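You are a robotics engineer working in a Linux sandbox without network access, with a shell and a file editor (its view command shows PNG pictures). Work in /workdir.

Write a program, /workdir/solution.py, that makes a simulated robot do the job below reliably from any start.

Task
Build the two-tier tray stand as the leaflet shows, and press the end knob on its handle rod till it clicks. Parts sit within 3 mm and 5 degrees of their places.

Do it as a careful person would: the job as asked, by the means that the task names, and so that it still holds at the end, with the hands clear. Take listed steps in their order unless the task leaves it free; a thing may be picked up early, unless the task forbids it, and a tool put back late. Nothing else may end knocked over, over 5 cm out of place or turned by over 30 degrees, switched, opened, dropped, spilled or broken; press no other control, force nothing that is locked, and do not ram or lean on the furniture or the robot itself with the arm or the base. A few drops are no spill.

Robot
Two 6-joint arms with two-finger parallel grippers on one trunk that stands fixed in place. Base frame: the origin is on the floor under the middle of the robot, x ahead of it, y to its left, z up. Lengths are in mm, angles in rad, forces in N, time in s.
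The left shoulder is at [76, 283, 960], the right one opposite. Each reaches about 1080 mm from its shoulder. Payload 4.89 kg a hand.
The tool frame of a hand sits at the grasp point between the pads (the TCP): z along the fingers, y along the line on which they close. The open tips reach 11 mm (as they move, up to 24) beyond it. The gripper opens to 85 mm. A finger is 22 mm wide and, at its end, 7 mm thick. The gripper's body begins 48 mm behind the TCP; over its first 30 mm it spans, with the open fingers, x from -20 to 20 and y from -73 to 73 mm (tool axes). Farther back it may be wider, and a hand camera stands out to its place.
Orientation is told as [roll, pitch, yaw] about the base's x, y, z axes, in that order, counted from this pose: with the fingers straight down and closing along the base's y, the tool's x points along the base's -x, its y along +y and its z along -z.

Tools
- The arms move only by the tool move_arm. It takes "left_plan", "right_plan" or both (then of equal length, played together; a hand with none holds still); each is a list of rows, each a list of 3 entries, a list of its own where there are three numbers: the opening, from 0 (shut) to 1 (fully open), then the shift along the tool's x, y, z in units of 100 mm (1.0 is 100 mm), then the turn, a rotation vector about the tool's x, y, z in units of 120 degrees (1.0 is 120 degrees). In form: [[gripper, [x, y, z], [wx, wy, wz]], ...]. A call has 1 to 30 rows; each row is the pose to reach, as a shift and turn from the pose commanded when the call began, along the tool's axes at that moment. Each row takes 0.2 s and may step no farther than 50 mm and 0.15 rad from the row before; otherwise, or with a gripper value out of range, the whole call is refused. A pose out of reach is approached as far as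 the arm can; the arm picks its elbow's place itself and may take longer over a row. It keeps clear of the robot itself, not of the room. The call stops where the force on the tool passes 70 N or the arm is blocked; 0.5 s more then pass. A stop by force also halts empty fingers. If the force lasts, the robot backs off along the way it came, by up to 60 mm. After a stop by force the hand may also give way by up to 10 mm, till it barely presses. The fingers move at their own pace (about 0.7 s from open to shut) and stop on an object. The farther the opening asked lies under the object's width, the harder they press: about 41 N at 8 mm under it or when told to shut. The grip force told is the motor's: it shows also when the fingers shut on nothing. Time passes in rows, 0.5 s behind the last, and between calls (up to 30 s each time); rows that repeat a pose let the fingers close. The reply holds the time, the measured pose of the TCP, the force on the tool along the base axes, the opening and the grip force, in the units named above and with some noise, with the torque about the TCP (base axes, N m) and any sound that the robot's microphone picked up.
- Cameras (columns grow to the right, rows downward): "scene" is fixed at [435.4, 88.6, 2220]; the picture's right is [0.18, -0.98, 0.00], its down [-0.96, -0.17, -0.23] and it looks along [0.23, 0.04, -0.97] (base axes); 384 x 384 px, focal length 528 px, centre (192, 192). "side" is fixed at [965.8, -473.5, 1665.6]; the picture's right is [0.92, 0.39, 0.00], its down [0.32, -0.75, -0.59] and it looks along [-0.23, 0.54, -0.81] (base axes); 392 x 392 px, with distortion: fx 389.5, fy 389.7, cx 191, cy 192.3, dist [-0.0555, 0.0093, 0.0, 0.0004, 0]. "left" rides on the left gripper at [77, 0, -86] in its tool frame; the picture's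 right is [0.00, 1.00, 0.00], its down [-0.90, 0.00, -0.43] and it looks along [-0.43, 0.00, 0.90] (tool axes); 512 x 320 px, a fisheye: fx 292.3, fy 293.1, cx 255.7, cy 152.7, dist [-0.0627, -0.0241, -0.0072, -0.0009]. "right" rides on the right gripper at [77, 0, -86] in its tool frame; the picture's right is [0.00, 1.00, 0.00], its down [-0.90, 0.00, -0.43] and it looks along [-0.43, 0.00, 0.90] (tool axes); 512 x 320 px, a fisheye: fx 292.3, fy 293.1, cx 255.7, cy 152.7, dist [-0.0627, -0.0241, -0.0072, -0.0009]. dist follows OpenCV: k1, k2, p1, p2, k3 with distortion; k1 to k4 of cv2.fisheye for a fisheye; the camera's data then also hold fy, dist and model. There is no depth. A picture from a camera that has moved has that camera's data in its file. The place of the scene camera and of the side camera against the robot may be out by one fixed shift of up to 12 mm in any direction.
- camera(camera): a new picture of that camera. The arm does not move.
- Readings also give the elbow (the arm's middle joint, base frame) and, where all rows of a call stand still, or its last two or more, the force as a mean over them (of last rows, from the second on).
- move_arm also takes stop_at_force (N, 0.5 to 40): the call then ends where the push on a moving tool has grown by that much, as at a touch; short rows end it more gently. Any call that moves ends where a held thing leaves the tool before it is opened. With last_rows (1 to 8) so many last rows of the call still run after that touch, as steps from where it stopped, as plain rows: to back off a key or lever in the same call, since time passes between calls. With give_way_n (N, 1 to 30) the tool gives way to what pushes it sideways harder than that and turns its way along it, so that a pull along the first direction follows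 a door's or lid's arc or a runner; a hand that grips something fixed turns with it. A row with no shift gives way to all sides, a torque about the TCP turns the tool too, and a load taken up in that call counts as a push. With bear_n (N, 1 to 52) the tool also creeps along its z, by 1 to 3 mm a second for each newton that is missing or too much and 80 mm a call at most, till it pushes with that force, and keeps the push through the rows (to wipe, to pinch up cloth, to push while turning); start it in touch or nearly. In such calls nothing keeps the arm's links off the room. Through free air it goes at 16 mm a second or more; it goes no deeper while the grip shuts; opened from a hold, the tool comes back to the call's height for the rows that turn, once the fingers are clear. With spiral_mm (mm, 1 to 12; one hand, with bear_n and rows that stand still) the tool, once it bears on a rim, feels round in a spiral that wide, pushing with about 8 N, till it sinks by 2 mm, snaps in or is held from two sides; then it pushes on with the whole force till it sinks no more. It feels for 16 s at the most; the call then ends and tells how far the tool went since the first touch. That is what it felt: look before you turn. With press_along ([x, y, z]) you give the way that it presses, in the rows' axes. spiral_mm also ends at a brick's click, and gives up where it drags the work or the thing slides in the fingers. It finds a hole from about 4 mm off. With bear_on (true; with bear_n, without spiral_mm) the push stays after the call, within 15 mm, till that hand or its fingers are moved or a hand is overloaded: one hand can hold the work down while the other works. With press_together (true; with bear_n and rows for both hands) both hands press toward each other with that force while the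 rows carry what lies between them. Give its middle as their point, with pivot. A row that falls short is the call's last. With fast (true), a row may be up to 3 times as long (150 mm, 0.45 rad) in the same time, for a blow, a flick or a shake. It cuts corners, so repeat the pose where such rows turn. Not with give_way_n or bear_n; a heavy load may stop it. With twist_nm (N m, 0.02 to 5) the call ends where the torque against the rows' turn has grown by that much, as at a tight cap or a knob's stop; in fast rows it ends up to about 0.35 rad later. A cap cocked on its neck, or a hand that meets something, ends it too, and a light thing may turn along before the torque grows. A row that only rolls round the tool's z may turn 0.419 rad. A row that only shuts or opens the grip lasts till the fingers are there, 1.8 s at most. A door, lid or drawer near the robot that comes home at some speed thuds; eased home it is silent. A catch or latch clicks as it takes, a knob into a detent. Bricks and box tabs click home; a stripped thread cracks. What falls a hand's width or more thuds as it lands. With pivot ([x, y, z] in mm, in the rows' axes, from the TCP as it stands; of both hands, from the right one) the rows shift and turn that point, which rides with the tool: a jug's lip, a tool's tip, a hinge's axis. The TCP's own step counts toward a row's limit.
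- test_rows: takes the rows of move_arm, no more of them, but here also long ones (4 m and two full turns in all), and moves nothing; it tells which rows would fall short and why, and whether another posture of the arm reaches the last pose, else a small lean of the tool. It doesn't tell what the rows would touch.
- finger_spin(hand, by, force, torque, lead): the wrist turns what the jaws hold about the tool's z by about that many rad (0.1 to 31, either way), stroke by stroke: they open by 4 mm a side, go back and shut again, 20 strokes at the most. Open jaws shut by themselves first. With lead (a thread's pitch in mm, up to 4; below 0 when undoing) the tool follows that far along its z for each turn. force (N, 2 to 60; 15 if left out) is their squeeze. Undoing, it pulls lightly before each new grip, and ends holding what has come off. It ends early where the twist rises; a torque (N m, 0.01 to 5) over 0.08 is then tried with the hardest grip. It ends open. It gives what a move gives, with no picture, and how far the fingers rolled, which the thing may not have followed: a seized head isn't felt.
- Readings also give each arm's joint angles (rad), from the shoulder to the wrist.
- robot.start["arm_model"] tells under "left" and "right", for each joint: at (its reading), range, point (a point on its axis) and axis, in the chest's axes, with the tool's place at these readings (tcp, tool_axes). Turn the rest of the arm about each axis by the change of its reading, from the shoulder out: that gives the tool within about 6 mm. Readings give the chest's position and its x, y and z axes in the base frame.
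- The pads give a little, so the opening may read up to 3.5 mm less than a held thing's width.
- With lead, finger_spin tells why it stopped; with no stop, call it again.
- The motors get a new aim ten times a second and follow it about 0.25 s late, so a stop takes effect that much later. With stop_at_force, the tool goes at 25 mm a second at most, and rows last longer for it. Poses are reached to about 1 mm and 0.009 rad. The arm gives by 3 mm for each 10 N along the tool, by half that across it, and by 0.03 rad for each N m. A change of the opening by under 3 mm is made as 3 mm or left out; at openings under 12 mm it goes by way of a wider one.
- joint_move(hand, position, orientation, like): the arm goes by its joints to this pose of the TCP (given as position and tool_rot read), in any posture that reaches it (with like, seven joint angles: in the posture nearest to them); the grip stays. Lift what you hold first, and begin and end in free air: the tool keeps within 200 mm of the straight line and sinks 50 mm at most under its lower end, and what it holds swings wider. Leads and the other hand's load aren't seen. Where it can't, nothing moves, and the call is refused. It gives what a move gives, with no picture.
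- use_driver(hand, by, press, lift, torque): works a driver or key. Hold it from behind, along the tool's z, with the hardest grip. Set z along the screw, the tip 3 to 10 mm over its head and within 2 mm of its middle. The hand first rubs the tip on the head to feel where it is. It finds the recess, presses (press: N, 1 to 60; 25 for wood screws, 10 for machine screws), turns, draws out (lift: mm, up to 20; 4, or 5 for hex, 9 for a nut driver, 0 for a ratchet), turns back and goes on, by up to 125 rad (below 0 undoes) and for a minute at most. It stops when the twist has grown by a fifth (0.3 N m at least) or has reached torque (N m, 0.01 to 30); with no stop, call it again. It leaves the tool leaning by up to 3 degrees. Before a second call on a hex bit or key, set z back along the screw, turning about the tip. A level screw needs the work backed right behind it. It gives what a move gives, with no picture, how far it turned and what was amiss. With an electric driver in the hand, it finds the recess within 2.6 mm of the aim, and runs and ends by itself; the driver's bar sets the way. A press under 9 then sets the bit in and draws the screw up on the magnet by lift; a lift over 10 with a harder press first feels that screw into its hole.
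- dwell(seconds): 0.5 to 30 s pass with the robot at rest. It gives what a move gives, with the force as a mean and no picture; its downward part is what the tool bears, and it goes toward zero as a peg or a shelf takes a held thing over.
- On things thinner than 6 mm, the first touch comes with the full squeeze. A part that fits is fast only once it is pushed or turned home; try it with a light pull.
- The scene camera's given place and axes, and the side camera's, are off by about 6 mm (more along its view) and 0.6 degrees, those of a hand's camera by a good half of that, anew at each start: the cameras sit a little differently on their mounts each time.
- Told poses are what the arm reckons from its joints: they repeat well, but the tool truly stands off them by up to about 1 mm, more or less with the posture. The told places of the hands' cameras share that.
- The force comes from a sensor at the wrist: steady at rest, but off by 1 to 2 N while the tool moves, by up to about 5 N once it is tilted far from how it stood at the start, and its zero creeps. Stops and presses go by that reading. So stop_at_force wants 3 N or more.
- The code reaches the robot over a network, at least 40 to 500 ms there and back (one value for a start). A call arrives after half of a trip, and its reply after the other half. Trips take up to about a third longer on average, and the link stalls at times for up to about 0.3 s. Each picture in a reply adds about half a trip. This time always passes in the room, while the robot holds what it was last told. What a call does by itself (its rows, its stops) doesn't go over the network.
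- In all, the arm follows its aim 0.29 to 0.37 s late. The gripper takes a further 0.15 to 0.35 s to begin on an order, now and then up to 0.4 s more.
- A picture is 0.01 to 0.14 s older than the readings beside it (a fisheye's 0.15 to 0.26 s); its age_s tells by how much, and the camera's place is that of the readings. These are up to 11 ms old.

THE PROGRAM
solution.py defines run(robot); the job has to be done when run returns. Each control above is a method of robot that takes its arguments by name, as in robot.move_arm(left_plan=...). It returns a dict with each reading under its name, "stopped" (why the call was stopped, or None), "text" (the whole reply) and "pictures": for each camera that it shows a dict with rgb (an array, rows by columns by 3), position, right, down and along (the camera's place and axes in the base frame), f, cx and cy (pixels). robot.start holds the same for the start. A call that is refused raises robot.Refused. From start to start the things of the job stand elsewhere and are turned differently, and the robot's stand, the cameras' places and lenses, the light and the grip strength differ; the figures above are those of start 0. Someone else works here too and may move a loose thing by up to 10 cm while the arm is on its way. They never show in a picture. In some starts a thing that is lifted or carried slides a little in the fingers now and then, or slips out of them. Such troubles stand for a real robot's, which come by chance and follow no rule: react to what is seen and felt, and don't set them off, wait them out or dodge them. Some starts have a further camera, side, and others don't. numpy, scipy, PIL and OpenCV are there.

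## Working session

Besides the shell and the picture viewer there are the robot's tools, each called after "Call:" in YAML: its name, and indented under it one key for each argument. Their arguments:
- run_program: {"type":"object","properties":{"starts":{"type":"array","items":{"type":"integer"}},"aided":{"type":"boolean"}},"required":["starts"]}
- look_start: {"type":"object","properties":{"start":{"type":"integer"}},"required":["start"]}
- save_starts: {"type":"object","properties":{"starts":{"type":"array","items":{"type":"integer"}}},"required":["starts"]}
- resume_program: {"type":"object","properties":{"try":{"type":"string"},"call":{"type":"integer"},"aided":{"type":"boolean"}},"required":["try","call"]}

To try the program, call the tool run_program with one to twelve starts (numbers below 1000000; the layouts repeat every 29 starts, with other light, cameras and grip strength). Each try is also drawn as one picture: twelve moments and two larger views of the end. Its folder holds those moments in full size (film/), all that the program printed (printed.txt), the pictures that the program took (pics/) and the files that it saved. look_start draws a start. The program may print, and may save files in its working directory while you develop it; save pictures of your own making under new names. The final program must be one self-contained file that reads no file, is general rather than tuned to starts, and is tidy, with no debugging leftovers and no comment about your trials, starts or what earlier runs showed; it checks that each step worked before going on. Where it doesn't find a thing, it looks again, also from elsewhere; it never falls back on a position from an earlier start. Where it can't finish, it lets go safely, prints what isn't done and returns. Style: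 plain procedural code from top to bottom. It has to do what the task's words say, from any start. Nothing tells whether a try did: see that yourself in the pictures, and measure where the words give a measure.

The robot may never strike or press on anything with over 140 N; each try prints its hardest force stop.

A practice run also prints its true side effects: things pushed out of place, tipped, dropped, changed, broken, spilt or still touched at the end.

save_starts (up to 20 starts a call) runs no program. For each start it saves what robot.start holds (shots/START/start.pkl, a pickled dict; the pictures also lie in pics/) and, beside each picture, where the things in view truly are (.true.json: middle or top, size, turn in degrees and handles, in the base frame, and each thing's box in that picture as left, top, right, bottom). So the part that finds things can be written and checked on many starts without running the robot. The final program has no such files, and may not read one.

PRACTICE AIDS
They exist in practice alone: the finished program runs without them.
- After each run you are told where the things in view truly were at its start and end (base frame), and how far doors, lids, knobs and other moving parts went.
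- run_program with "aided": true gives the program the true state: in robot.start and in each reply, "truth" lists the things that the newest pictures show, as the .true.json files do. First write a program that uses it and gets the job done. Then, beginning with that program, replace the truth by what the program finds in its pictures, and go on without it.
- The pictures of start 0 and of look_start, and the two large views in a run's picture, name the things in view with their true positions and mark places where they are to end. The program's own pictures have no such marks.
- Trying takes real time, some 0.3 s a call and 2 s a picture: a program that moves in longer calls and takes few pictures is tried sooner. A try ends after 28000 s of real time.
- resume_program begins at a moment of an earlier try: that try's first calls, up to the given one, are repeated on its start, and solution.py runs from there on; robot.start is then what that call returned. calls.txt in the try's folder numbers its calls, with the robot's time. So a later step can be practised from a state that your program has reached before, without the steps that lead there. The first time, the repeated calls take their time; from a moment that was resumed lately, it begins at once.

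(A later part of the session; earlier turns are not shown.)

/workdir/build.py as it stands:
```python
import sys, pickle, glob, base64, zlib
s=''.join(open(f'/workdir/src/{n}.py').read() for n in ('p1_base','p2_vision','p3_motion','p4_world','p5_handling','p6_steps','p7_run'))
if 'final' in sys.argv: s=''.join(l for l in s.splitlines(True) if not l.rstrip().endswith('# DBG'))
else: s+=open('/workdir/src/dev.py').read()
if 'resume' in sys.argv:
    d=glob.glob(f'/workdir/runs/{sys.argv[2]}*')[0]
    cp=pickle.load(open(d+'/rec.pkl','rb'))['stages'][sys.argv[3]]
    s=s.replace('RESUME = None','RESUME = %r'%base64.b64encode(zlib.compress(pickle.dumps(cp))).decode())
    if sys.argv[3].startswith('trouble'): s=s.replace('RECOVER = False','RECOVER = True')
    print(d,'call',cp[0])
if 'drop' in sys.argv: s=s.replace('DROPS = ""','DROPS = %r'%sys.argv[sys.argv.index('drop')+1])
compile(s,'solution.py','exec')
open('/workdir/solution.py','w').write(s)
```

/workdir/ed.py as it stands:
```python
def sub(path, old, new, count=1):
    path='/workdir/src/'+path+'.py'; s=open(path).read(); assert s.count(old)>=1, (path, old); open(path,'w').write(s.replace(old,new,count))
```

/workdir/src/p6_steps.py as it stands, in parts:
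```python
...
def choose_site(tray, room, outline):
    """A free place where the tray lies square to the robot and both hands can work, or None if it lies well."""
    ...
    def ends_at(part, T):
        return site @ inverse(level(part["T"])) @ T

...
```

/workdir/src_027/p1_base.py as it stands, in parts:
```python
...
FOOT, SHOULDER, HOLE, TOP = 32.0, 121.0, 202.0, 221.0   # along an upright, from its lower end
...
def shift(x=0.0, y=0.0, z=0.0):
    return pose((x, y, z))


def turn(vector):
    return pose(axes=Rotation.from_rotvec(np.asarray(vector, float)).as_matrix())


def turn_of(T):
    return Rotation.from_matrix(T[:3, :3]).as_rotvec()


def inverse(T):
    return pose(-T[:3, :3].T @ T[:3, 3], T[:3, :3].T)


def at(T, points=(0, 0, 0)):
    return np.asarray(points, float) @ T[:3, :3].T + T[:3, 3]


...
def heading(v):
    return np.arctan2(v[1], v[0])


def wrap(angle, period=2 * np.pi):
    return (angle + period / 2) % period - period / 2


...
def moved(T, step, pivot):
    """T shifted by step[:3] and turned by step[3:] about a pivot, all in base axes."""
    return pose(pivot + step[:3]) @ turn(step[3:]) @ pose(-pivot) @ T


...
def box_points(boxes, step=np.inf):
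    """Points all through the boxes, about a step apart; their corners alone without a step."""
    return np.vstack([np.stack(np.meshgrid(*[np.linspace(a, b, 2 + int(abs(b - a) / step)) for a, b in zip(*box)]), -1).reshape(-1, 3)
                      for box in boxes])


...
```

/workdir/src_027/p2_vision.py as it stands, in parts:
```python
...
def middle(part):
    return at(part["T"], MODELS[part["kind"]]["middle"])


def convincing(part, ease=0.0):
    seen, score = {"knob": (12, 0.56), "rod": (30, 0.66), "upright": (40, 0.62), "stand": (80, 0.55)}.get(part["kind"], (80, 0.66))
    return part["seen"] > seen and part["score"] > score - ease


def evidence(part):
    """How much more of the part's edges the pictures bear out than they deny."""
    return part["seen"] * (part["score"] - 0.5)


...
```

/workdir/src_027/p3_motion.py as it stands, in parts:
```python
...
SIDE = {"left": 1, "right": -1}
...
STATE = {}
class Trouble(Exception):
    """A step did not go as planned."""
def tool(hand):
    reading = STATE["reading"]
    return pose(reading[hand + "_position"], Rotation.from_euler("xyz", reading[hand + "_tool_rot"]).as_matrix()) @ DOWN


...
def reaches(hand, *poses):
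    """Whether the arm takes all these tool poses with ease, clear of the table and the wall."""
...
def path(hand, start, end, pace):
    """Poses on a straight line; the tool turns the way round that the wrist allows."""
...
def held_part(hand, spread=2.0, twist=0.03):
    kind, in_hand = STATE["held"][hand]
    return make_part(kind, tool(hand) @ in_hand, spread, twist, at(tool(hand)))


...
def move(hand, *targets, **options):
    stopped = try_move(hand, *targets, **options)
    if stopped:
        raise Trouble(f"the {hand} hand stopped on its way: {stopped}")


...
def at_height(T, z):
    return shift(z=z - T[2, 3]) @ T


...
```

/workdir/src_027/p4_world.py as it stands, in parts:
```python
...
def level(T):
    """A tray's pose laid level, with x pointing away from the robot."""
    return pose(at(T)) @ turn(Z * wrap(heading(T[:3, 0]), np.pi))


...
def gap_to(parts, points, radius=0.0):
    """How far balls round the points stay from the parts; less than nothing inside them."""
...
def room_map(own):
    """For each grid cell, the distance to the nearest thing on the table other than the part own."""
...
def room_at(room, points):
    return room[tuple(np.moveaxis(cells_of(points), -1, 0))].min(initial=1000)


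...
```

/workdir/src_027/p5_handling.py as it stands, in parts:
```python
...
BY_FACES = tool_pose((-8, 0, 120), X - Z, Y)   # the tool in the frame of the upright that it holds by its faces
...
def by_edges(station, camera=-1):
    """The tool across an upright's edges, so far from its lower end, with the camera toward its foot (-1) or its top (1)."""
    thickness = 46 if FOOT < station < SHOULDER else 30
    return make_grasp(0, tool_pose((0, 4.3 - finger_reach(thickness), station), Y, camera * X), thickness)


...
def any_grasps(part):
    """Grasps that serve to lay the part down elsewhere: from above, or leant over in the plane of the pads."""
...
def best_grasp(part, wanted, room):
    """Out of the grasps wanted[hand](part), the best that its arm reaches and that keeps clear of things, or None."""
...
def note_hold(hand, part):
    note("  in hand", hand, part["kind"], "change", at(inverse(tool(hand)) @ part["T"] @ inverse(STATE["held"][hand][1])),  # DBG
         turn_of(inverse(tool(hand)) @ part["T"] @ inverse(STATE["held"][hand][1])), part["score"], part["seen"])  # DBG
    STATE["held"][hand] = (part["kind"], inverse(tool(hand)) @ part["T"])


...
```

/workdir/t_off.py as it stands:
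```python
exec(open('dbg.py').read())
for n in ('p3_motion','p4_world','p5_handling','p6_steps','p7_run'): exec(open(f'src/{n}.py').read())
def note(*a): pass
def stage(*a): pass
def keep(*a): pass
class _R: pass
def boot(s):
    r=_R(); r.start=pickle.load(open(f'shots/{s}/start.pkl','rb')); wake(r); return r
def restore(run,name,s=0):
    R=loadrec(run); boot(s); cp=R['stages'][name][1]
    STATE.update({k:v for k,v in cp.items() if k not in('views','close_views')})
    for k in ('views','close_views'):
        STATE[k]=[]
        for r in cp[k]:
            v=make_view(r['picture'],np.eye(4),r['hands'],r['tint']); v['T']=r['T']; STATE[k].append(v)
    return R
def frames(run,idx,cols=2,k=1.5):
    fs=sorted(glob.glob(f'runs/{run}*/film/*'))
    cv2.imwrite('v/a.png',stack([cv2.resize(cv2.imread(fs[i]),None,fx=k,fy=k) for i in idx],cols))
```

```bash
cd /workdir && python3 - <<'E'
from ed import sub
sub('p6_steps','''def set_wide_tray(name):''','''def level_way(hand, tray, site, T):
    """The tool poses, from T on, that take the tray level to the site by the shorter turn that the arm allows; else none."""
    least = wrap(heading(site[:3, 0]) - heading(tray[:3, 0]), np.pi)
    for angle in (least, least - np.sign(least) * np.pi)[:1 + (abs(least) > 1.2)]:
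        step = np.r_[(at(site) - at(tray))[:2], 0, 0, 0, angle]
        way = [moved(T, s * step, at(tray)) for s in np.linspace(0, 1, 10)]
        if reaches(hand, *way):
            return way
    return []


def set_wide_tray(name):''')
sub('p6_steps','''    def ends_at(part, T):
        return site @ inverse(level(part["T"])) @ T

''','')
sub('p6_steps','''if reaches(hand, ends_at(part, grasp["T"]))]''','''if level_way(hand, part["T"], site, grasp["T"])]''')
sub('p6_steps','''        start = STATE["aim"][hand]
        end = at_height(ends_at(held_part(hand), start), start[2, 3])
        gap = min(room_at(room, at(T @ STATE["held"][hand][1], outline)) for T in path(hand, start, end, 10))
''','''        way = level_way(hand, held_part(hand)["T"], site, STATE["aim"][hand])
        if not way:
            raise Trouble("the wide tray cannot be taken to its place in this grip")
        poses = [T for a, b in zip(way, way[1:]) for T in path(hand, a, b, 10)]
        gap = min(room_at(room, at(T @ STATE["held"][hand][1], outline)) for T in poses)
''')
sub('p6_steps','''        move(hand, up @ start, up @ end, shift(z=3) @ end, pace=15)''','''        move(hand, *(up @ T for T in way), shift(z=3) @ way[-1], pace=15)''')
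sub('p6_steps','''        if depth > FOOT - 1.5:
            break
        move("left", shift(z=max(depth, 0) + 9) @ STATE["aim"]["left"], pace=5)''','''        if depth > FOOT - 4:
            break
        move("left", shift(z=max(depth, 0) + 11) @ STATE["aim"]["left"], pace=5)''')
sub('p6_steps','''        if depth > travel_down - 2:
            break
        move("left", shift(z=max(depth, 0) + 8) @ STATE["aim"]["left"], pace=5)''','''        if depth > travel_down - 4:
            break
        move("left", shift(z=max(depth, 0) + 10) @ STATE["aim"]["left"], pace=5)''')
sub('p5_handling','''def note_hold(hand, part):
''','''def note_hold(hand, part):
    """Note how the part lies in the fingers. An upright lies flat against the pads, whatever else it does."""
''')
sub('p5_handling','''    STATE["held"][hand] = (part["kind"], inverse(tool(hand)) @ part["T"])


def check_hold''','''    in_hand = inverse(tool(hand)) @ part["T"]
    if part["kind"] == "upright":
        in_hand = in_hand @ turn(Z * wrap(heading(in_hand[1, :3]), np.pi / 2))
    STATE["held"][hand] = (part["kind"], in_hand)


def check_hold''')
sub('p5_handling','''        slid = [other for other in slid if convincing(other, 0.05) and other["score"] > part["score"] + 0.08
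                and gap_to([other], at(tool(hand), [(0, 0, 5), (0, 0, 15)])) < 12]
        before = middle(held_part(hand))
        part = max(slid, key=lambda other: evidence(other) - 0.3 * np.linalg.norm(middle(other) - before), default=part)
''','''        before = middle(held_part(hand))

        def doubt(other):
            return np.linalg.norm(middle(other) - before) / 600

        slid = [other for other in slid if convincing(other, 0.05) and other["score"] - doubt(other) > part["score"] + 0.07
                and gap_to([other], at(tool(hand), [(0, 0, 5), (0, 0, 15)])) < 12]
        part = max(slid, key=lambda other: evidence(other) - other["seen"] * doubt(other), default=part)
''')
E
python3 - <<'E'
exec(open('/workdir/t_off.py').read())
# squaring check
for base in (BY_FACES, by_edges(70)['T'], turn(Z*np.pi)@BY_FACES):
    ih=inverse(base)@turn(Z*0.03); sq=ih@turn(Z*wrap(heading(ih[1,:3]),np.pi/2)); print(np.abs(sq-inverse(base)).max().round(6),end=' ')
print()
# wide-tray grasp choice on all layouts run lately
for run in sorted(glob.glob('runs/028*')+glob.glob('runs/025*')+glob.glob('runs/026*')):
    r=run[5:]; s=int(r.split('start')[1])%29
    try: restore(r,'wide',s)
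    except FileNotFoundError: restore(r,'wide',0)
    tray=STATE['leads']['wide'][0]; room=room_map(tray)
    outline = box_points([((-85, -125, 0), (85, 125, 0)), ((-25, -143, 0), (25, 143, 0))], 10)
    site=choose_site(level(tray['T']),room,outline)
    if site is None: continue
    t=time.time()
    def grasps(hand): return lambda part: [dict(g,cost=g['cost']+(hand=='right')) for g in any_grasps(part) if level_way(hand,part['T'],site,g['T'])]
    g=best_grasp(tray,{h:grasps(h) for h in SIDE},room)
    w=level_way(g['hand'],tray['T'],site,g['T'])
    print(r,g['hand'],round(g['cost'],1),at(g['T']).round(),'turn',turn_of(w[-1]@inverse(w[0]))[2].round(2),round(time.time()-t,1),end=' | ')
E
```

```text
0.0 0.0 0.0 
025_start29 left 0.0 [777. 163. 776.] turn 0.41 0.4 | 025_start30 left 0.0 [754.  -1. 775.] turn -0.21 0.4 | 025_start33 left 0.0 [816. 244. 776.] turn 0.2 0.3 | 025_start34 left 0.0 [800. 143. 776.] turn -0.01 0.4 | 025_start35 left 0.0 [762.  23. 775.] turn -0.13 0.4 | 025_start37 left 0.0 [804. 117. 776.] turn 0.1 0.3 | 025_start38 left 0.0 [850. 147. 776.] turn 0.23 0.3 | 025_start39 left 0.0 [905. 228. 775.] turn 1.57 0.4 | 025_start40 left 0.0 [775.  -3. 775.] turn -0.31 0.5 | 026_start41 left 0.0 [801.  45. 776.] turn -0.08 0.6 | 026_start42 left 0.0 [796. 155. 775.] turn -0.05 0.5 | 026_start44 left 0.0 [803. 222. 776.] turn 0.23 0.4 | 026_start47 left 0.0 [799.  44. 776.] turn 0.18 0.4 | 026_start48 left 0.0 [745. 181. 776.] turn 0.19 0.5 | 028_start49 left 0.0 [812.  56. 776.] turn 0.4 0.4 | 028_start50 left 0.0 [879. 114. 776.] turn 1.58 0.4 | 028_start52 left 0.0 [836.  74. 775.] turn -0.03 0.3 | 028_start54 left 0.0 [780. 115. 775.] turn 0.46 0.4 | 028_start55 left 0.0 [796.  70. 775.] turn -0.19 0.4 | 028_start56 left 0.0 [816.  69. 777.] turn -0.02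 0.3 | 028_start58 left 0.0 [777. 162. 777.] turn 0.41 0.4 | 028_start59 left 0.0 [751.   0. 776.] turn -0.21 0.4 | 
```

```bash
cd /workdir && python3 build.py && wc -l solution.py src/*.py && ls runs | tail -20
```

```text
  2205 solution.py
    94 src/dev.py
   209 src/p1_base.py
   410 src/p2_vision.py
   229 src/p3_motion.py
   390 src/p4_world.py
   430 src/p5_handling.py
   330 src/p6_steps.py
   113 src/p7_run.py
  4410 total
026_start43
026_start44
026_start45
026_start46
026_start47
026_start48
027_start42
028_start49
028_start50
028_start51
028_start52
028_start53
028_start54
028_start55
028_start56
028_start57
028_start58
028_start59
028_start60
029_start50
```

```bash
cd /workdir && cat build.py && diff -r src_027 src | head -200
```

```text
import sys, pickle, glob, base64, zlib
s=''.join(open(f'/workdir/src/{n}.py').read() for n in ('p1_base','p2_vision','p3_motion','p4_world','p5_handling','p6_steps','p7_run'))
if 'final' in sys.argv: s=''.join(l for l in s.splitlines(True) if not l.rstrip().endswith('# DBG'))
else: s+=open('/workdir/src/dev.py').read()
if 'resume' in sys.argv:
    d=glob.glob(f'/workdir/runs/{sys.argv[2]}*')[0]
    cp=pickle.load(open(d+'/rec.pkl','rb'))['stages'][sys.argv[3]]
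    s=s.replace('RESUME = None','RESUME = %r'%base64.b64encode(zlib.compress(pickle.dumps(cp))).decode())
    if sys.argv[3].startswith('trouble'): s=s.replace('RECOVER = False','RECOVER = True')
    print(d,'call',cp[0])
if 'drop' in sys.argv: s=s.replace('DROPS = ""','DROPS = %r'%sys.argv[sys.argv.index('drop')+1])
compile(s,'solution.py','exec')
open('/workdir/solution.py','w').write(s)
diff -r src_027/p5_handling.py src/p5_handling.py
236a237
>     """Note how the part lies in the fingers. An upright lies flat against the pads, whatever else it does."""
239c240,243
<     STATE["held"][hand] = (part["kind"], inverse(tool(hand)) @ part["T"])
---
>     in_hand = inverse(tool(hand)) @ part["T"]
>     if part["kind"] == "upright":
>         in_hand = in_hand @ turn(Z * wrap(heading(in_hand[1, :3]), np.pi / 2))
>     STATE["held"][hand] = (part["kind"], in_hand)
253,254d256
<         slid = [other for other in slid if convincing(other, 0.05) and other["score"] > part["score"] + 0.08
<                 and gap_to([other], at(tool(hand), [(0, 0, 5), (0, 0, 15)])) < 12]
256c258,264
<         part = max(slid, key=lambda other: evidence(other) - 0.3 * np.linalg.norm(middle(other) - before), default=part)
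---
> 
>         def doubt(other):
>             return np.linalg.norm(middle(other) - before) / 600
> 
>         slid = [other for other in slid if convincing(other, 0.05) and other["score"] - doubt(other) > part["score"] + 0.07
>                 and gap_to([other], at(tool(hand), [(0, 0, 5), (0, 0, 15)])) < 12]
>         part = max(slid, key=lambda other: evidence(other) - other["seen"] * doubt(other), default=part)
diff -r src_027/p6_steps.py src/p6_steps.py
39a40,50
> def level_way(hand, tray, site, T):
>     """The tool poses, from T on, that take the tray level to the site by the shorter turn that the arm allows; else none."""
>     least = wrap(heading(site[:3, 0]) - heading(tray[:3, 0]), np.pi)
>     for angle in (least, least - np.sign(least) * np.pi)[:1 + (abs(least) > 1.2)]:
>         step = np.r_[(at(site) - at(tray))[:2], 0, 0, 0, angle]
>         way = [moved(T, s * step, at(tray)) for s in np.linspace(0, 1, 10)]
>         if reaches(hand, *way):
>             return way
>     return []
> 
> 
50,52d60
<     def ends_at(part, T):
<         return site @ inverse(level(part["T"])) @ T
< 
55c63
<                              if reaches(hand, ends_at(part, grasp["T"]))]
---
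>                              if level_way(hand, part["T"], site, grasp["T"])]
59,61c67,71
<         start = STATE["aim"][hand]
<         end = at_height(ends_at(held_part(hand), start), start[2, 3])
<         gap = min(room_at(room, at(T @ STATE["held"][hand][1], outline)) for T in path(hand, start, end, 10))
---
>         way = level_way(hand, held_part(hand)["T"], site, STATE["aim"][hand])
>         if not way:
>             raise Trouble("the wide tray cannot be taken to its place in this grip")
>         poses = [T for a, b in zip(way, way[1:]) for T in path(hand, a, b, 10)]
>         gap = min(room_at(room, at(T @ STATE["held"][hand][1], outline)) for T in poses)
64c74
<         move(hand, up @ start, up @ end, shift(z=3) @ end, pace=15)
---
>         move(hand, *(up @ T for T in way), shift(z=3) @ way[-1], pace=15)
133c143
<         if depth > FOOT - 1.5:
---
>         if depth > FOOT - 4:
135c145
<         move("left", shift(z=max(depth, 0) + 9) @ STATE["aim"]["left"], pace=5)
---
>         move("left", shift(z=max(depth, 0) + 11) @ STATE["aim"]["left"], pace=5)
179c189
<         if depth > travel_down - 2:
---
>         if depth > travel_down - 4:
181c191
<         move("left", shift(z=max(depth, 0) + 8) @ STATE["aim"]["left"], pace=5)
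---
>         move("left", shift(z=max(depth, 0) + 10) @ STATE["aim"]["left"], pace=5)
```

Call:
run_program:
  starts: [79,68,61,62,63,64,65,66,67,69,70,71]
  aided: true

```text
start 79: the program ran to its end; ended at 580 s after 285 calls; force stops 0; side effects: none; picture: runs/030_start79/film.png
truly, at the start (base frame, mm): wide pine tray middle [879.0, 32.0, 758.0], turned 180.0 degrees; narrow pine tray middle [826.0, 426.0, 758.0], turned -170.0 degrees; pine upright middle [798.0, -176.0, 761.0], turned -151.0 degrees; pine upright middle [843.0, -255.0, 761.0], turned -151.0 degrees; handle rod middle [692.0, 146.0, 764.0], turned -175.0 degrees; end knob middle [755.0, 294.0, 751.0], turned -91.0 degrees; batten rest middle [826.0, -212.0, 748.0], turned -61.0 degrees; rod rest middle [691.0, 152.0, 752.0], turned -85.0 degrees
truly, at the end (base frame, mm): wide pine tray middle [840.0, 98.0, 758.0], turned -90.0 degrees; narrow pine tray middle [839.0, 97.0, 883.0], turned -90.0 degrees; pine upright middle [839.0, -33.0, 855.0], turned -90.0 degrees; pine upright middle [840.0, 228.0, 855.0], turned -90.0 degrees; handle rod middle [839.0, 102.0, 945.0], turned 0.0 degrees; end knob middle [839.0, -52.0, 945.0], turned 180.0 degrees; rod rest middle [691.0, 152.0, 752.0], turned -85.0 degrees

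start 68: the program ran to its end; ended at 83 s after 52 calls; force stops 0; side effects: none; picture: runs/030_start68/film.png
truly, at the start (base frame, mm): wide pine tray middle [905.0, 148.0, 758.0], turned -180.0 degrees; narrow pine tray middle [897.0, 466.0, 758.0], turned -37.0 degrees; pine upright middle [918.0, -133.0, 761.0], turned -170.0 degrees; pine upright middle [934.0, -222.0, 761.0], turned -170.0 degrees; handle rod middle [705.0, 152.0, 764.0], turned 173.0 degrees; end knob middle [932.0, -29.0, 751.0], turned 133.0 degrees; rod rest middle [705.0, 158.0, 752.0], turned -97.0 degrees
truly, at the end (base frame, mm): wide pine tray middle [905.0, 148.0, 758.0], turned -180.0 degrees; narrow pine tray middle [897.0, 466.0, 758.0], turned -37.0 degrees; pine upright middle [918.0, -133.0, 761.0], turned -170.0 degrees; pine upright middle [934.0, -222.0, 761.0], turned -170.0 degrees; handle rod middle [705.0, 152.0, 764.0], turned 173.0 degrees; end knob middle [932.0, -29.0, 751.0], turned 133.0 degrees; rod rest middle [705.0, 158.0, 752.0], turned -97.0 degrees
wide: the right hand stopped on its way: fell short
wide: the right hand stopped on its way: fell short
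wide: the right hand stopped on its way: fell short
wide: the right hand stopped on its way: fell short
wide: the right hand stopped on its way: fell short
wide: the right hand stopped on its way: fell short
Not done: wide, left upright, right upright, narrow, rod, knob

start 61: the program ran to its end; ended at 471 s after 262 calls; force stops 0; side effects: none; picture: runs/030_start61/film.png
truly, at the start (base frame, mm): wide pine tray middle [818.0, 78.0, 758.0], turned -92.0 degrees; narrow pine tray middle [853.0, 515.0, 758.0], turned 45.0 degrees; pine upright middle [797.0, -175.0, 761.0], turned 164.0 degrees; pine upright middle [772.0, -262.0, 761.0], turned 164.0 degrees; handle rod middle [673.0, 191.0, 764.0], turned -171.0 degrees; end knob middle [832.0, -369.0, 751.0], turned -97.0 degrees; rod rest middle [671.0, 197.0, 752.0], turned -81.0 degrees; batten rest middle [791.0, -220.0, 748.0], turned -106.0 degrees
truly, at the end (base frame, mm): wide pine tray middle [818.0, 78.0, 758.0], turned -92.0 degrees; narrow pine tray middle [817.0, 78.0, 883.0], turned 88.0 degrees; pine upright middle [812.0, -53.0, 855.0], turned -92.0 degrees; pine upright middle [823.0, 209.0, 855.0], turned -92.0 degrees; handle rod middle [817.0, 83.0, 945.0], turned -2.0 degrees; end knob middle [811.0, -71.0, 945.0], turned 178.0 degrees; rod rest middle [671.0, 197.0, 752.0], turned -81.0 degrees; batten rest middle [791.0, -220.0, 748.0], turned -106.0 degrees

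start 62: the program ran to its end; ended at 756 s after 388 calls; force stops 0; side effects: none; picture: runs/030_start62/film.png
truly, at the start (base frame, mm): wide pine tray middle [895.0, 229.0, 758.0], turned -101.0 degrees; narrow pine tray middle [789.0, 570.0, 758.0], turned -113.0 degrees; pine upright middle [695.0, -70.0, 761.0], turned -176.0 degrees; pine upright middle [702.0, -160.0, 761.0], turned -176.0 degrees; handle rod middle [652.0, 203.0, 764.0], turned -171.0 degrees; end knob middle [723.0, 217.0, 751.0], turned -19.0 degrees; batten rest middle [705.0, -114.0, 748.0], turned -86.0 degrees; rod rest middle [651.0, 209.0, 752.0], turned -81.0 degrees
truly, at the end (base frame, mm): wide pine tray middle [851.0, 119.0, 758.0], turned -90.0 degrees; narrow pine tray middle [851.0, 119.0, 883.0], turned -90.0 degrees; pine upright middle [851.0, -12.0, 855.0], turned -90.0 degrees; pine upright middle [851.0, 250.0, 855.0], turned -90.0 degrees; handle rod middle [851.0, 124.0, 945.0], turned 0.0 degrees; end knob middle [851.0, -30.0, 945.0], turned -180.0 degrees; rod rest middle [651.0, 209.0, 752.0], turned -82.0 degrees
knob: the part slipped out of the right hand

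start 63: the program ran to its end; ended at 526 s after 290 calls; force stops 0; side effects: none; picture: runs/030_start63/film.png
truly, at the start (base frame, mm): wide pine tray middle [880.0, 144.0, 758.0], turned -90.0 degrees; narrow pine tray middle [887.0, 438.0, 758.0], turned -25.0 degrees; pine upright middle [731.0, -140.0, 761.0], turned -151.0 degrees; pine upright middle [775.0, -219.0, 761.0], turned -151.0 degrees; handle rod middle [666.0, 180.0, 764.0], turned -180.0 degrees; end knob middle [912.0, -49.0, 751.0], turned 131.0 degrees; rod rest middle [666.0, 186.0, 752.0], turned -90.0 degrees; batten rest middle [759.0, -177.0, 748.0], turned -61.0 degrees
truly, at the end (base frame, mm): wide pine tray middle [840.0, 119.0, 758.0], turned -90.0 degrees; narrow pine tray middle [839.0, 118.0, 883.0], turned 90.0 degrees; pine upright middle [840.0, -12.0, 855.0], turned -90.0 degrees; pine upright middle [839.0, 250.0, 855.0], turned -90.0 degrees; handle rod middle [839.0, 124.0, 945.0], turned 0.0 degrees; end knob middle [840.0, -30.0, 945.0], turned 0.0 degrees; rod rest middle [666.0, 186.0, 752.0], turned -90.0 degrees

start 64: the program ran to its end; ended at 558 s after 288 calls; force stops 0; side effects: none; picture: runs/030_start64/film.png
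truly, at the start (base frame, mm): wide pine tray middle [842.0, 31.0, 758.0], turned 97.0 degrees; narrow pine tray middle [829.0, 396.0, 758.0], turned -108.0 degrees; pine upright middle [786.0, -218.0, 761.0], turned 162.0 degrees; pine upright middle [758.0, -304.0, 761.0], turned 162.0 degrees; handle rod middle [678.0, 86.0, 764.0], turned 177.0 degrees; end knob middle [635.0, -131.0, 751.0], turned 10.0 degrees; rod rest middle [677.0, 92.0, 752.0], turned -93.0 degrees; batten rest middle [778.0, -263.0, 748.0], turned -108.0 degrees
truly, at the end (base frame, mm): wide pine tray middle [840.0, 80.0, 758.0], turned 90.0 degrees; narrow pine tray middle [840.0, 80.0, 883.0], turned -90.0 degrees; pine upright middle [840.0, 211.0, 855.0], turned -90.0 degrees; pine upright middle [840.0, -51.0, 855.0], turned -90.0 degrees; handle rod middle [840.0, 86.0, 945.0], turned 0.0 degrees; end knob middle [840.0, -68.0, 945.0], turned -180.0 degrees; batten rest middle [778.0, -263.0, 748.0], turned -108.0 degrees

start 65: the program ran to its end; ended at 547 s after 268 calls; force stops 0; side effects: none; picture: runs/030_start65/film.png
truly, at the start (base frame, mm): wide pine tray middle [836.0, 162.0, 758.0], turned -90.0 degrees; narrow pine tray middle [792.0, 554.0, 758.0], turned 18.0 degrees; pine upright middle [780.0, -184.0, 761.0], turned 176.0 degrees; pine upright middle [775.0, -274.0, 761.0], turned 176.0 degrees; handle rod middle [683.0, 94.0, 764.0], turned -179.0 degrees; end knob middle [825.0, -109.0, 751.0], turned 7.0 degrees; batten rest middle [784.0, -230.0, 748.0], turned -94.0 degrees; rod rest middle [683.0, 101.0, 752.0], turned -89.0 degrees
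truly, at the end (base frame, mm): wide pine tray middle [837.0, 162.0, 758.0], turned -90.0 degrees; narrow pine tray middle [836.0, 161.0, 883.0], turned 90.0 degrees; pine upright middle [838.0, 30.0, 855.0], turned -90.0 degrees; pine upright middle [836.0, 292.0, 855.0], turned -90.0 degrees; handle rod middle [837.0, 166.0, 945.0], turned 1.0 degrees; end knob middle [838.0, 12.0, 945.0], turned -179.0 degrees; batten rest middle [784.0, -229.0, 748.0], turned -94.0 degrees

start 66: the program ran to its end; ended at 650 s after 327 calls; force stops 0; side effects: none; picture: runs/030_start66/film.png
truly, at the start (base frame, mm): wide pine tray middle [884.0, 109.0, 758.0], turned -96.0 degrees; narrow pine tray middle [834.0, 501.0, 758.0], turned 135.0 degrees; pine upright middle [758.0, -115.0, 761.0], turned -172.0 degrees; pine upright middle [771.0, -204.0, 761.0], turned -172.0 degrees; handle rod middle [707.0, 126.0, 764.0], turned 176.0 degrees; end knob middle [757.0, -284.0, 751.0], turned 132.0 degrees; batten rest middle [771.0, -158.0, 748.0], turned -82.0 degrees; rod rest middle [707.0, 132.0, 752.0], turned -94.0 degrees
truly, at the end (base frame, mm): wide pine tray middle [849.0, 92.0, 758.0], turned -90.0 degrees; narrow pine tray middle [849.0, 91.0, 883.0], turned 90.0 degrees; pine upright middle [849.0, -39.0, 855.0], turned -90.0 degrees; pine upright middle [850.0, 223.0, 855.0], turned -90.0 degrees; handle rod middle [849.0, 96.0, 945.0], turned 0.0 degrees; end knob middle [849.0, -58.0, 945.0], turned 0.0 degrees

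start 67: the program ran to its end; ended at 550 s after 284 calls; force stops 0; side effects: none; picture: runs/030_start67/film.png
truly, at the start (base frame, mm): wide pine tray middle [929.0, 128.0, 758.0], turned -103.0 degrees; narrow pine tray middle [916.0, 505.0, 758.0], turned 144.0 degrees; pine upright middle [929.0, -175.0, 761.0], turned 177.0 degrees; pine upright middle [925.0, -265.0, 761.0], turned 177.0 degrees; handle rod middle [736.0, 158.0, 764.0], turned 179.0 degrees; end knob middle [917.0, -79.0, 751.0], turned 163.0 degrees; rod rest middle [736.0, 165.0, 752.0], turned -91.0 degrees
truly, at the end (base frame, mm): wide pine tray middle [870.0, 100.0, 758.0], turned -90.0 degrees; narrow pine tray middle [870.0, 100.0, 883.0], turned 90.0 degrees; pine upright middle [870.0, -31.0, 855.0], turned -90.0 degrees; pine upright middle [870.0, 231.0, 855.0], turned -90.0 degrees; handle rod middle [870.0, 104.0, 945.0], turned 0.0 degrees; end knob middle [870.0, -50.0, 945.0], turned 0.0 degrees

start 69: the program ran to its end; ended at 626 s after 279 calls; force stops 0; side effects: none; picture: runs/030_start69/film.png
truly, at the start (base frame, mm): wide pine tray middle [851.0, 21.0, 758.0], turned -72.0 degrees; narrow pine tray middle [862.0, 407.0, 758.0], turned 94.0 degrees; pine upright middle [721.0, -231.0, 761.0], turned 168.0 degrees; pine upright middle [702.0, -319.0, 761.0], turned 168.0 degrees; handle rod middle [677.0, 112.0, 764.0], turned 178.0 degrees; end knob middle [853.0, -469.0, 751.0], turned -26.0 degrees; rod rest middle [676.0, 119.0, 752.0], turned -92.0 degrees; batten rest middle [718.0, -277.0, 748.0], turned -102.0 degrees
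truly, at the end (base frame, mm): wide pine tray middle [840.0, 90.0, 758.0], turned -90.0 degrees; narrow pine tray middle [840.0, 90.0, 883.0], turned 90.0 degrees; pine upright middle [840.0, 221.0, 855.0], turned -90.0 degrees; pine upright middle [841.0, -41.0, 855.0], turned -90.0 degrees; handle rod middle [840.0, 94.0, 945.0], turned 0.0 degrees; end knob middle [840.0, -60.0, 945.0], turned 180.0 degrees; batten rest middle [718.0, -277.0, 748.0], turned -102.0 degrees

start 70: the program ran to its end; ended at 634 s after 341 calls; force stops 0; side effects: none; picture: runs/030_start70/film.png
truly, at the start (base frame, mm): wide pine tray middle [882.0, 52.0, 758.0], turned -85.0 degrees; narrow pine tray middle [903.0, 377.0, 758.0], turned -34.0 degrees; pine upright middle [846.0, -204.0, 761.0], turned -169.0 degrees; pine upright middle [862.0, -292.0, 761.0], turned -169.0 degrees; handle rod middle [732.0, 29.0, 764.0], turned 178.0 degrees; end knob middle [849.0, -391.0, 751.0], turned 26.0 degrees; rod rest middle [732.0, 35.0, 752.0], turned -92.0 degrees
truly, at the end (base frame, mm): wide pine tray middle [870.0, 78.0, 758.0], turned -90.0 degrees; narrow pine tray middle [870.0, 77.0, 883.0], turned -90.0 degrees; pine upright middle [870.0, -53.0, 855.0], turned -90.0 degrees; pine upright middle [870.0, 208.0, 855.0], turned -90.0 degrees; handle rod middle [870.0, 82.0, 945.0], turned -180.0 degrees; end knob middle [871.0, -72.0, 945.0], turned -180.0 degrees

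start 71: the program ran to its end; ended at 731 s after 379 calls; force stops 0; side effects: none; picture: runs/030_start71/film.png
truly, at the start (base frame, mm): wide pine tray middle [877.0, 158.0, 758.0], turned 93.0 degrees; narrow pine tray middle [782.0, 484.0, 758.0], turned -104.0 degrees; pine upright middle [703.0, -126.0, 761.0], turned -175.0 degrees; pine upright middle [710.0, -216.0, 761.0], turned -175.0 degrees; handle rod middle [687.0, 117.0, 764.0], turned 167.0 degrees; end knob middle [767.0, -313.0, 751.0], turned -12.0 degrees; rod rest middle [688.0, 124.0, 752.0], turned -103.0 degrees; batten rest middle [713.0, -171.0, 748.0], turned -85.0 degrees
truly, at the end (base frame, mm): wide pine tray middle [876.0, 158.0, 758.0], turned 93.0 degrees; narrow pine tray middle [876.0, 157.0, 883.0], turned -87.0 degrees; pine upright middle [882.0, 27.0, 855.0], turned -87.0 degrees; pine upright middle [870.0, 288.0, 855.0], turned -87.0 degrees; handle rod middle [876.0, 162.0, 945.0], turned 3.0 degrees; end knob middle [883.0, 8.0, 945.0], turned -177.0 degrees; batten rest middle [714.0, -171.0, 748.0], turned -86.0 degrees
rod: the part does not line up
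knob: the part slipped out of the right hand
```

```bash
cd /workdir && head -c 7000 runs/030_start68/log.txt; echo; cat runs/030_start68/calls.txt | head -40 | cut -c1-220
```

```text
0/f-1 wall 745.00
0/f-1 === stage bearings t 0.00
8/f0   candidate wide [911.08, 480.99, 751.24] 0.65 0.62 884.53
8/f1   candidate wide [904.99, 144.59, 752.08] 0.63 0.98 845.02
8/f2   candidate wide [941.21, -211.2, 766.58] 0.44 0.34 376.57
8/f3   candidate wide [958.62, 443.89, 753.31] 0.42 0.33 810.84
10/f4 calib left 0.99 [907.92, 146.25, 734.29] [-0.01, -0.0, 1.58]
12/f5 calib left 0.98 [909.07, 146.85, 734.83] [-0.01, 0.0, 1.57]
14/f6 calib left 0.97 [905.34, 142.55, 734.5] [0.0, 0.01, 1.57]
16/f7 calib left 0.99 [903.85, 146.84, 733.25] [0.0, 0.01, 1.58]
16/f7 mount left [-0.02, 0.52, -6.52] [-0.0008, 0.0071, 0.0027] 0.99 [904.16, 147.89, 739.74] [0.0, -0.0, -1.57]
23/f8   candidate wide [948.33, -192.93, 760.62] 0.53 0.16 798.10
23/f9   candidate wide [854.73, 186.51, 762.4] 0.47 0.42 735.40
23/f10   candidate wide [906.39, 469.41, 761.45] 0.46 0.30 191.79
23/f11   candidate wide [963.65, 187.26, 761.17] 0.41 0.30 524.65
24/f12   candidate wide [897.4, 488.74, 759.7] 0.65 0.62 218.04
24/f13   candidate wide [894.66, 155.4, 759.55] 0.61 0.94 199.09
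24/f14   candidate wide [907.76, -188.42, 758.16] 0.54 0.19 236.45
24/f15   candidate wide [951.13, 445.91, 759.72] 0.45 0.29 233.26
26/f16   candidate wide [882.15, 451.4, 759.59] 0.55 0.40 260.84
26/f17   candidate wide [903.45, 149.41, 760.3] 0.52 0.97 278.69
26/f18   candidate wide [946.39, -180.32, 759.83] 0.48 0.20 252.36
26/f19   candidate wide [848.14, 121.51, 759.24] 0.42 0.15 321.44
27/f19   ! move_arm None (right hand out of reach, approached as far as the arm can: row 12 (row 12: the arm would meet the other arm; short by 41.0 mm and 0.052 rad))
27/f19 TROUBLE wide the right hand stopped on its way: fell short 
27/f19 === stage trouble wide 0 t 60.20
30/f19   ! move_arm None (right hand out of reach, approached as far as the arm can: row 1 (row 1: the arm would meet the other arm; short by 12.0 mm and 0.0 rad))
31/f19   ! move_arm None (right hand out of reach, approached as far as the arm can: row 1 (row 1: the arm would meet the other arm; short by 30.0 mm and 0.0 rad))
31/f19 TROUBLE wide the right hand stopped on its way: fell short 
31/f19 === stage trouble wide 1 t 63.90
34/f19   ! move_arm None (right hand out of reach, approached as far as the arm can: row 1 (row 1: the arm would meet the other arm; short by 13.0 mm and 0.0 rad))
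35/f19   ! move_arm None (right hand out of reach, approached as far as the arm can: row 1 (row 1: the arm would meet the other arm; short by 30.0 mm and 0.0 rad))
35/f19 TROUBLE wide the right hand stopped on its way: fell short 
35/f19 === stage trouble wide 2 t 67.50
38/f19   ! move_arm None (right hand out of reach, approached as far as the arm can: row 1 (row 1: the arm would meet the other arm; short by 13.0 mm and 0.0 rad))
39/f19   ! move_arm None (right hand out of reach, approached as far as the arm can: row 1 (row 1: the arm would meet the other arm; short by 30.0 mm and 0.0 rad))
39/f19 TROUBLE wide the right hand stopped on its way: fell short 
39/f19 === stage trouble wide 3 t 71.20
42/f19   ! move_arm None (right hand out of reach, approached as far as the arm can: row 1 (row 1: the arm would meet the other arm; short by 13.0 mm and 0.0 rad))
43/f19   ! move_arm None (right hand out of reach, approached as far as the arm can: row 1 (row 1: the arm would meet the other arm; short by 30.0 mm and 0.0 rad))
43/f19 TROUBLE wide the right hand stopped on its way: fell short 
43/f19 === stage trouble wide 4 t 74.90
46/f19   ! move_arm None (right hand out of reach, approached as far as the arm can: row 1 (row 1: the arm would meet the other arm; short by 13.0 mm and 0.0 rad))
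47/f19   ! move_arm None (right hand out of reach, approached as far as the arm can: row 1 (row 1: the arm would meet the other arm; short by 30.0 mm and 0.0 rad))
47/f19 TROUBLE wide the right hand stopped on its way: fell short 
47/f19 === stage trouble wide 5 t 78.50
50/f19   ! move_arm None (right hand out of reach, approached as far as the arm can: row 1 (row 1: the arm would meet the other arm; short by 13.0 mm and 0.0 rad))
51/f19   ! move_arm None (right hand out of reach, approached as far as the arm can: row 1 (row 1: the arm would meet the other arm; short by 30.0 mm and 0.0 rad))
52/f19   ! move_arm None (right hand out of reach, approached as far as the arm can: row 1 (row 1: the arm would meet the other arm; short by 30.0 mm and 0.0 rad))
52/f19 === stage end t 83.20
52/f19 done 83.20 real 106.79 cpu 15.32

1 1.5 s move_arm
2 3.9 s move_arm
3 6.7 s move_arm
4 6.9 s camera
5 9.2 s move_arm
6 9.3 s camera
7 11.3 s move_arm
8 11.5 s camera
9 18.9 s move_arm
10 19.0 s camera
11 22.1 s move_arm
12 22.2 s camera
13 26.2 s move_arm
14 26.3 s camera
15 29.4 s move_arm
16 29.5 s camera
17 34.5 s move_arm
18 38.6 s move_arm
19 38.8 s camera
20 41.8 s move_arm
21 41.9 s camera
22 43.9 s move_arm
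23 44.0 s camera
24 48.1 s camera
25 54.4 s move_arm
26 54.5 s camera
27 60.2 s move_arm
28 61.1 s move_arm
29 62.0 s move_arm
30 62.9 s move_arm
31 63.9 s move_arm
32 64.8 s move_arm
33 65.7 s move_arm
34 66.6 s move_arm
35 67.5 s move_arm
36 68.5 s move_arm
37 69.4 s move_arm
38 70.3 s move_arm
39 71.2 s move_arm
40 72.1 s move_arm
```

```bash
cd /workdir && cat src/p3_motion.py
```

```text
# ---------------------------------------------------------------- the robot

SIDE = {"left": 1, "right": -1}
OTHER = {"left": "right", "right": "left"}
DOWN = pose(axes=np.diag([-1.0, 1.0, -1.0]))
STATE = {}


class Trouble(Exception):
    """A step did not go as planned."""


def tool(hand):
    reading = STATE["reading"]
    return pose(reading[hand + "_position"], Rotation.from_euler("xyz", reading[hand + "_tool_rot"]).as_matrix()) @ DOWN


def opening(hand):
    return STATE["reading"][hand + "_opening"]


def force(hand):
    return np.array(STATE["reading"][hand + "_wrist_force"], float)


def tool_pose(place, pointing, closing):
    pointing, closing = unit(pointing), unit(closing)
    return pose(place, np.column_stack([np.cross(closing, pointing), closing, pointing]))


def shoulder(hand):
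    return np.array([60.0, 420.0 * SIDE[hand], 960.0])


def arm_posture(hand, T):
    """The joints from elbow to wrist for a tool pose, and whether the arm takes that pose with ease."""
    wrist = at(T, (0, 0, -242))
    out = wrist - shoulder(hand)
    across = turn(Z * (heading(out) + SIDE[hand] * np.arcsin(134 / max(np.hypot(*out[:2]), 135))))[:3, 1]
    link = unit(np.cross(T[:3, 2], across))
    corner = wrist - 100 * link
    forearm_end = corner + SIDE[hand] * 134 * across
    span = np.linalg.norm(forearm_end - shoulder(hand))
    way = unit(forearm_end - shoulder(hand))
    part = min((span ** 2 + 425 ** 2 - 392 ** 2) / (2 * span), 425)
    elbow = shoulder(hand) + part * way + np.sqrt(425 ** 2 - part ** 2) * np.cross(way, across)
    roll = np.arctan2(link @ T[:3, 1], -link @ T[:3, 0])
    easy = 300 < span < 795 and abs(roll) < 2.85 and abs(T[:3, 2] @ across) < 0.93
    return [elbow, forearm_end, corner, wrist], easy


def gap_to_wall(hand, T):
    joints = np.array(arm_posture(hand, T)[0])
    return STATE["wall"] - max(joints[:, 1].max() + 45, at(T, HAND_CORNERS)[:, 1].max(), at(T @ STATE["camera"][hand])[1] + 35)


def reaches(hand, *poses):
    """Whether the arm takes all these tool poses with ease, clear of the table and the wall."""
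    for T in poses:
        joints, easy = arm_posture(hand, T)
        if not easy or min(joint[2] for joint in joints) < STATE["table"] + 95 or gap_to_wall(hand, T) < 15:
            return False
    return True


def lean_and_twist(hand, T):
    lean = swing(-Z, T[:3, 2])
    ahead = heading(at(T, (0, 0, -242)) - shoulder(hand))
    return np.r_[turn_of(lean), ahead + wrap(turn_of(inverse(lean) @ T @ DOWN)[2] - ahead)]


def path(hand, start, end, pace):
    """Poses on a straight line; the tool turns the way round that the wrist allows."""
    a, b = lean_and_twist(hand, start), lean_and_twist(hand, end)
    angle = np.linalg.norm(b[:3] - a[:3]) + abs(b[3] - a[3])
    count = int(max(1, np.ceil(np.linalg.norm(at(end) - at(start)) / pace), np.ceil(angle / min(0.125, pace / 200))))
    poses = []
    for s in np.arange(1, count + 1) / count:
        angles = a + s * (b - a)
        poses.append(pose(at(start) + s * (at(end) - at(start))) @ turn(angles[:3]) @ turn(Z * angles[3]) @ DOWN)
    return poses


def held_part(hand, spread=2.0, twist=0.03):
    kind, in_hand = STATE["held"][hand]
    return make_part(kind, tool(hand) @ in_hand, spread, twist, at(tool(hand)))


def note_loose(hand):
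    """The hand no longer holds its part: the next search for it begins here."""
    part = held_part(hand)
    del STATE["held"][hand]
    STATE["leads"][part["kind"]][:1] = [make_part(part["kind"], part["T"], 3, 0.02)]


def play(plans, **options):
    """One call of move_arm through lists of poses, by hand. Returns why it stopped, or None."""
    rows = {}
    for hand, poses in plans.items():
        steps = [inverse(STATE["aim"][hand]) @ T for T in poses]
        rows[hand + "_plan"] = [[STATE["grip"][hand] / 85, (at(T) / 100).tolist(), (turn_of(T) / np.radians(120)).tolist()]
                                for T in steps]
    try:
        reading = STATE["reading"] = STATE["robot"].move_arm(**rows, **options)
    except STATE["robot"].Refused as refusal:
        raise Trouble(f"a move was refused: {refusal}")
    for hand in list(STATE["held"]):
        if opening(hand) < 3 or (hand in plans and "left the tool" in (reading["stopped"] or "")):
            note_loose(hand)
            STATE["aim"].update({mover: tool(mover) for mover in plans})
            raise Trouble(f"the part slipped out of the {hand} hand")
    for hand, poses in plans.items():
        miss = inverse(poses[-1]) @ tool(hand)
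        astray = np.linalg.norm(at(miss)) > 12 or np.linalg.norm(turn_of(miss)) > 0.06
        STATE["aim"][hand] = tool(hand) if reading["stopped"] or astray else poses[-1]
        if astray and not reading["stopped"]:
            return "fell short"
    return reading["stopped"]


def try_move(hand, *targets, pace=40.0, rest=0, **options):
    """Move through the targets, pace mm a row. Returns why it stopped, or None."""
    poses = [STATE["aim"][hand]]
    for target in targets:
        poses += path(hand, poses[-1], target, pace)
    poses = poses[1:] + poses[-1:] * rest
    while poses:
        count = 1
        while count < min(30, len(poses)) and np.linalg.norm(turn_of(inverse(STATE["aim"][hand]) @ poses[count])) < 1.7:
            count += 1
        stopped = play({hand: poses[:count]}, **options)
        if stopped:
            return stopped
        poses = poses[count:]
    return None


def move(hand, *targets, **options):
    stopped = try_move(hand, *targets, **options)
    if stopped:
        raise Trouble(f"the {hand} hand stopped on its way: {stopped}")


def set_grip(hand, width):
    STATE["grip"][hand] = width
    play({hand: [STATE["aim"][hand]]})
    play({hand: [STATE["aim"][hand]]})


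def settle(hand, target, point):
    """Bring the tool to the target as nearly as the arm's small steps allow, most nearly at the given point."""
    held = at(inverse(target), point)
    move(hand, target, pace=8, rest=1)
    for _ in range(6):
        twist = turn_of(target @ inverse(tool(hand)))
        twist *= 0.7 * (np.abs(twist) > 0.0056)
        miss = point - at(tool(hand), held)
        miss *= 0.7 * (np.abs(miss) > 0.58)
        if not twist.any() and not miss.any():
            break
        move(hand, moved(STATE["aim"][hand], np.r_[miss, twist], point), rest=1)


def at_height(T, z):
    return shift(z=z - T[2, 3]) @ T


def aloft(hand, T, height):
    """The tool pose raised to at least a height, and drawn toward the shoulder where the arm's reach asks for it."""
    T, inward = at_height(T, max(height, T[2, 3])), unit((shoulder(hand) - at(T)) * (1, 1, 0))
    return next((S for S in (pose(d * inward) @ T for d in range(0, 200, 10)) if arm_posture(hand, S)[1]), T)


def travel(hand, target, height, **options):
    """Go to the target with the TCP no lower than the height while it goes across."""
    move(hand, aloft(hand, STATE["aim"][hand], height), aloft(hand, target, height), target, **options)


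def home(hand):
    return shift(580, 440 * SIDE[hand], STATE["table"] + 330) @ DOWN


def parked(hand):
    return np.linalg.norm(at(STATE["aim"][hand]) - at(home(hand))) < 8


def park(hand):
    """Take a hand up, then out of the other hand's way."""
    start = STATE["aim"][hand]
    if hand in STATE["held"]:
        carry_aside(hand)
    elif not parked(hand):
        back = pose(60 * unit((shoulder(hand) - at(start)) * (1, 1, 0)) * (start[2, 3] > STATE["table"] + 120))
        move(hand, aloft(hand, back @ start, STATE["table"] + 280), home(hand))


def look(camera):
    picture = STATE["robot"].camera(camera=camera)["pictures"][camera]
    return view_of(camera, picture)


def view_of(camera, picture):
    hands = [(tool(hand), opening(hand)) for hand in SIDE]
    view = make_view(picture, STATE["mount"].get(camera, np.eye(4)), hands, STATE["tint"].get(camera))
    STATE["tint"][camera] = view["tint"]
    return view


def eye_pose(hand, target, distance, bearing, tilt, roll=0.0):
    """The tool pose whose camera sees the target, above the fingers, along a bearing and a tilt from the vertical."""
    axes = turn(Z * bearing) @ turn(-Y * tilt) @ pose(axes=np.column_stack([Y, X, -Z])) @ turn(-Z * roll)
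    return pose(target) @ axes @ shift(z=-distance) @ turn(-X * 0.15) @ inverse(STATE["camera"][hand])


def viewpoint(hand, target, distance, bearing, tilt, roll=0.0):
    """An eye pose that the arm reaches: leaning over further, or further off, where it has to."""
    for more in np.arange(0, 1.01, 0.05):
        T = eye_pose(hand, target, distance * (1 + 0.6 * more), bearing, tilt + more * max(0.0, 1.2 - tilt), roll)
        T = shift(y=1.4 * min(0, gap_to_wall(hand, T) - 25)) @ T
        if reaches(hand, T):
            break
    return T


def look_from(hand, *targets):
    move(hand, *targets, rest=1)
    return look(hand)
```

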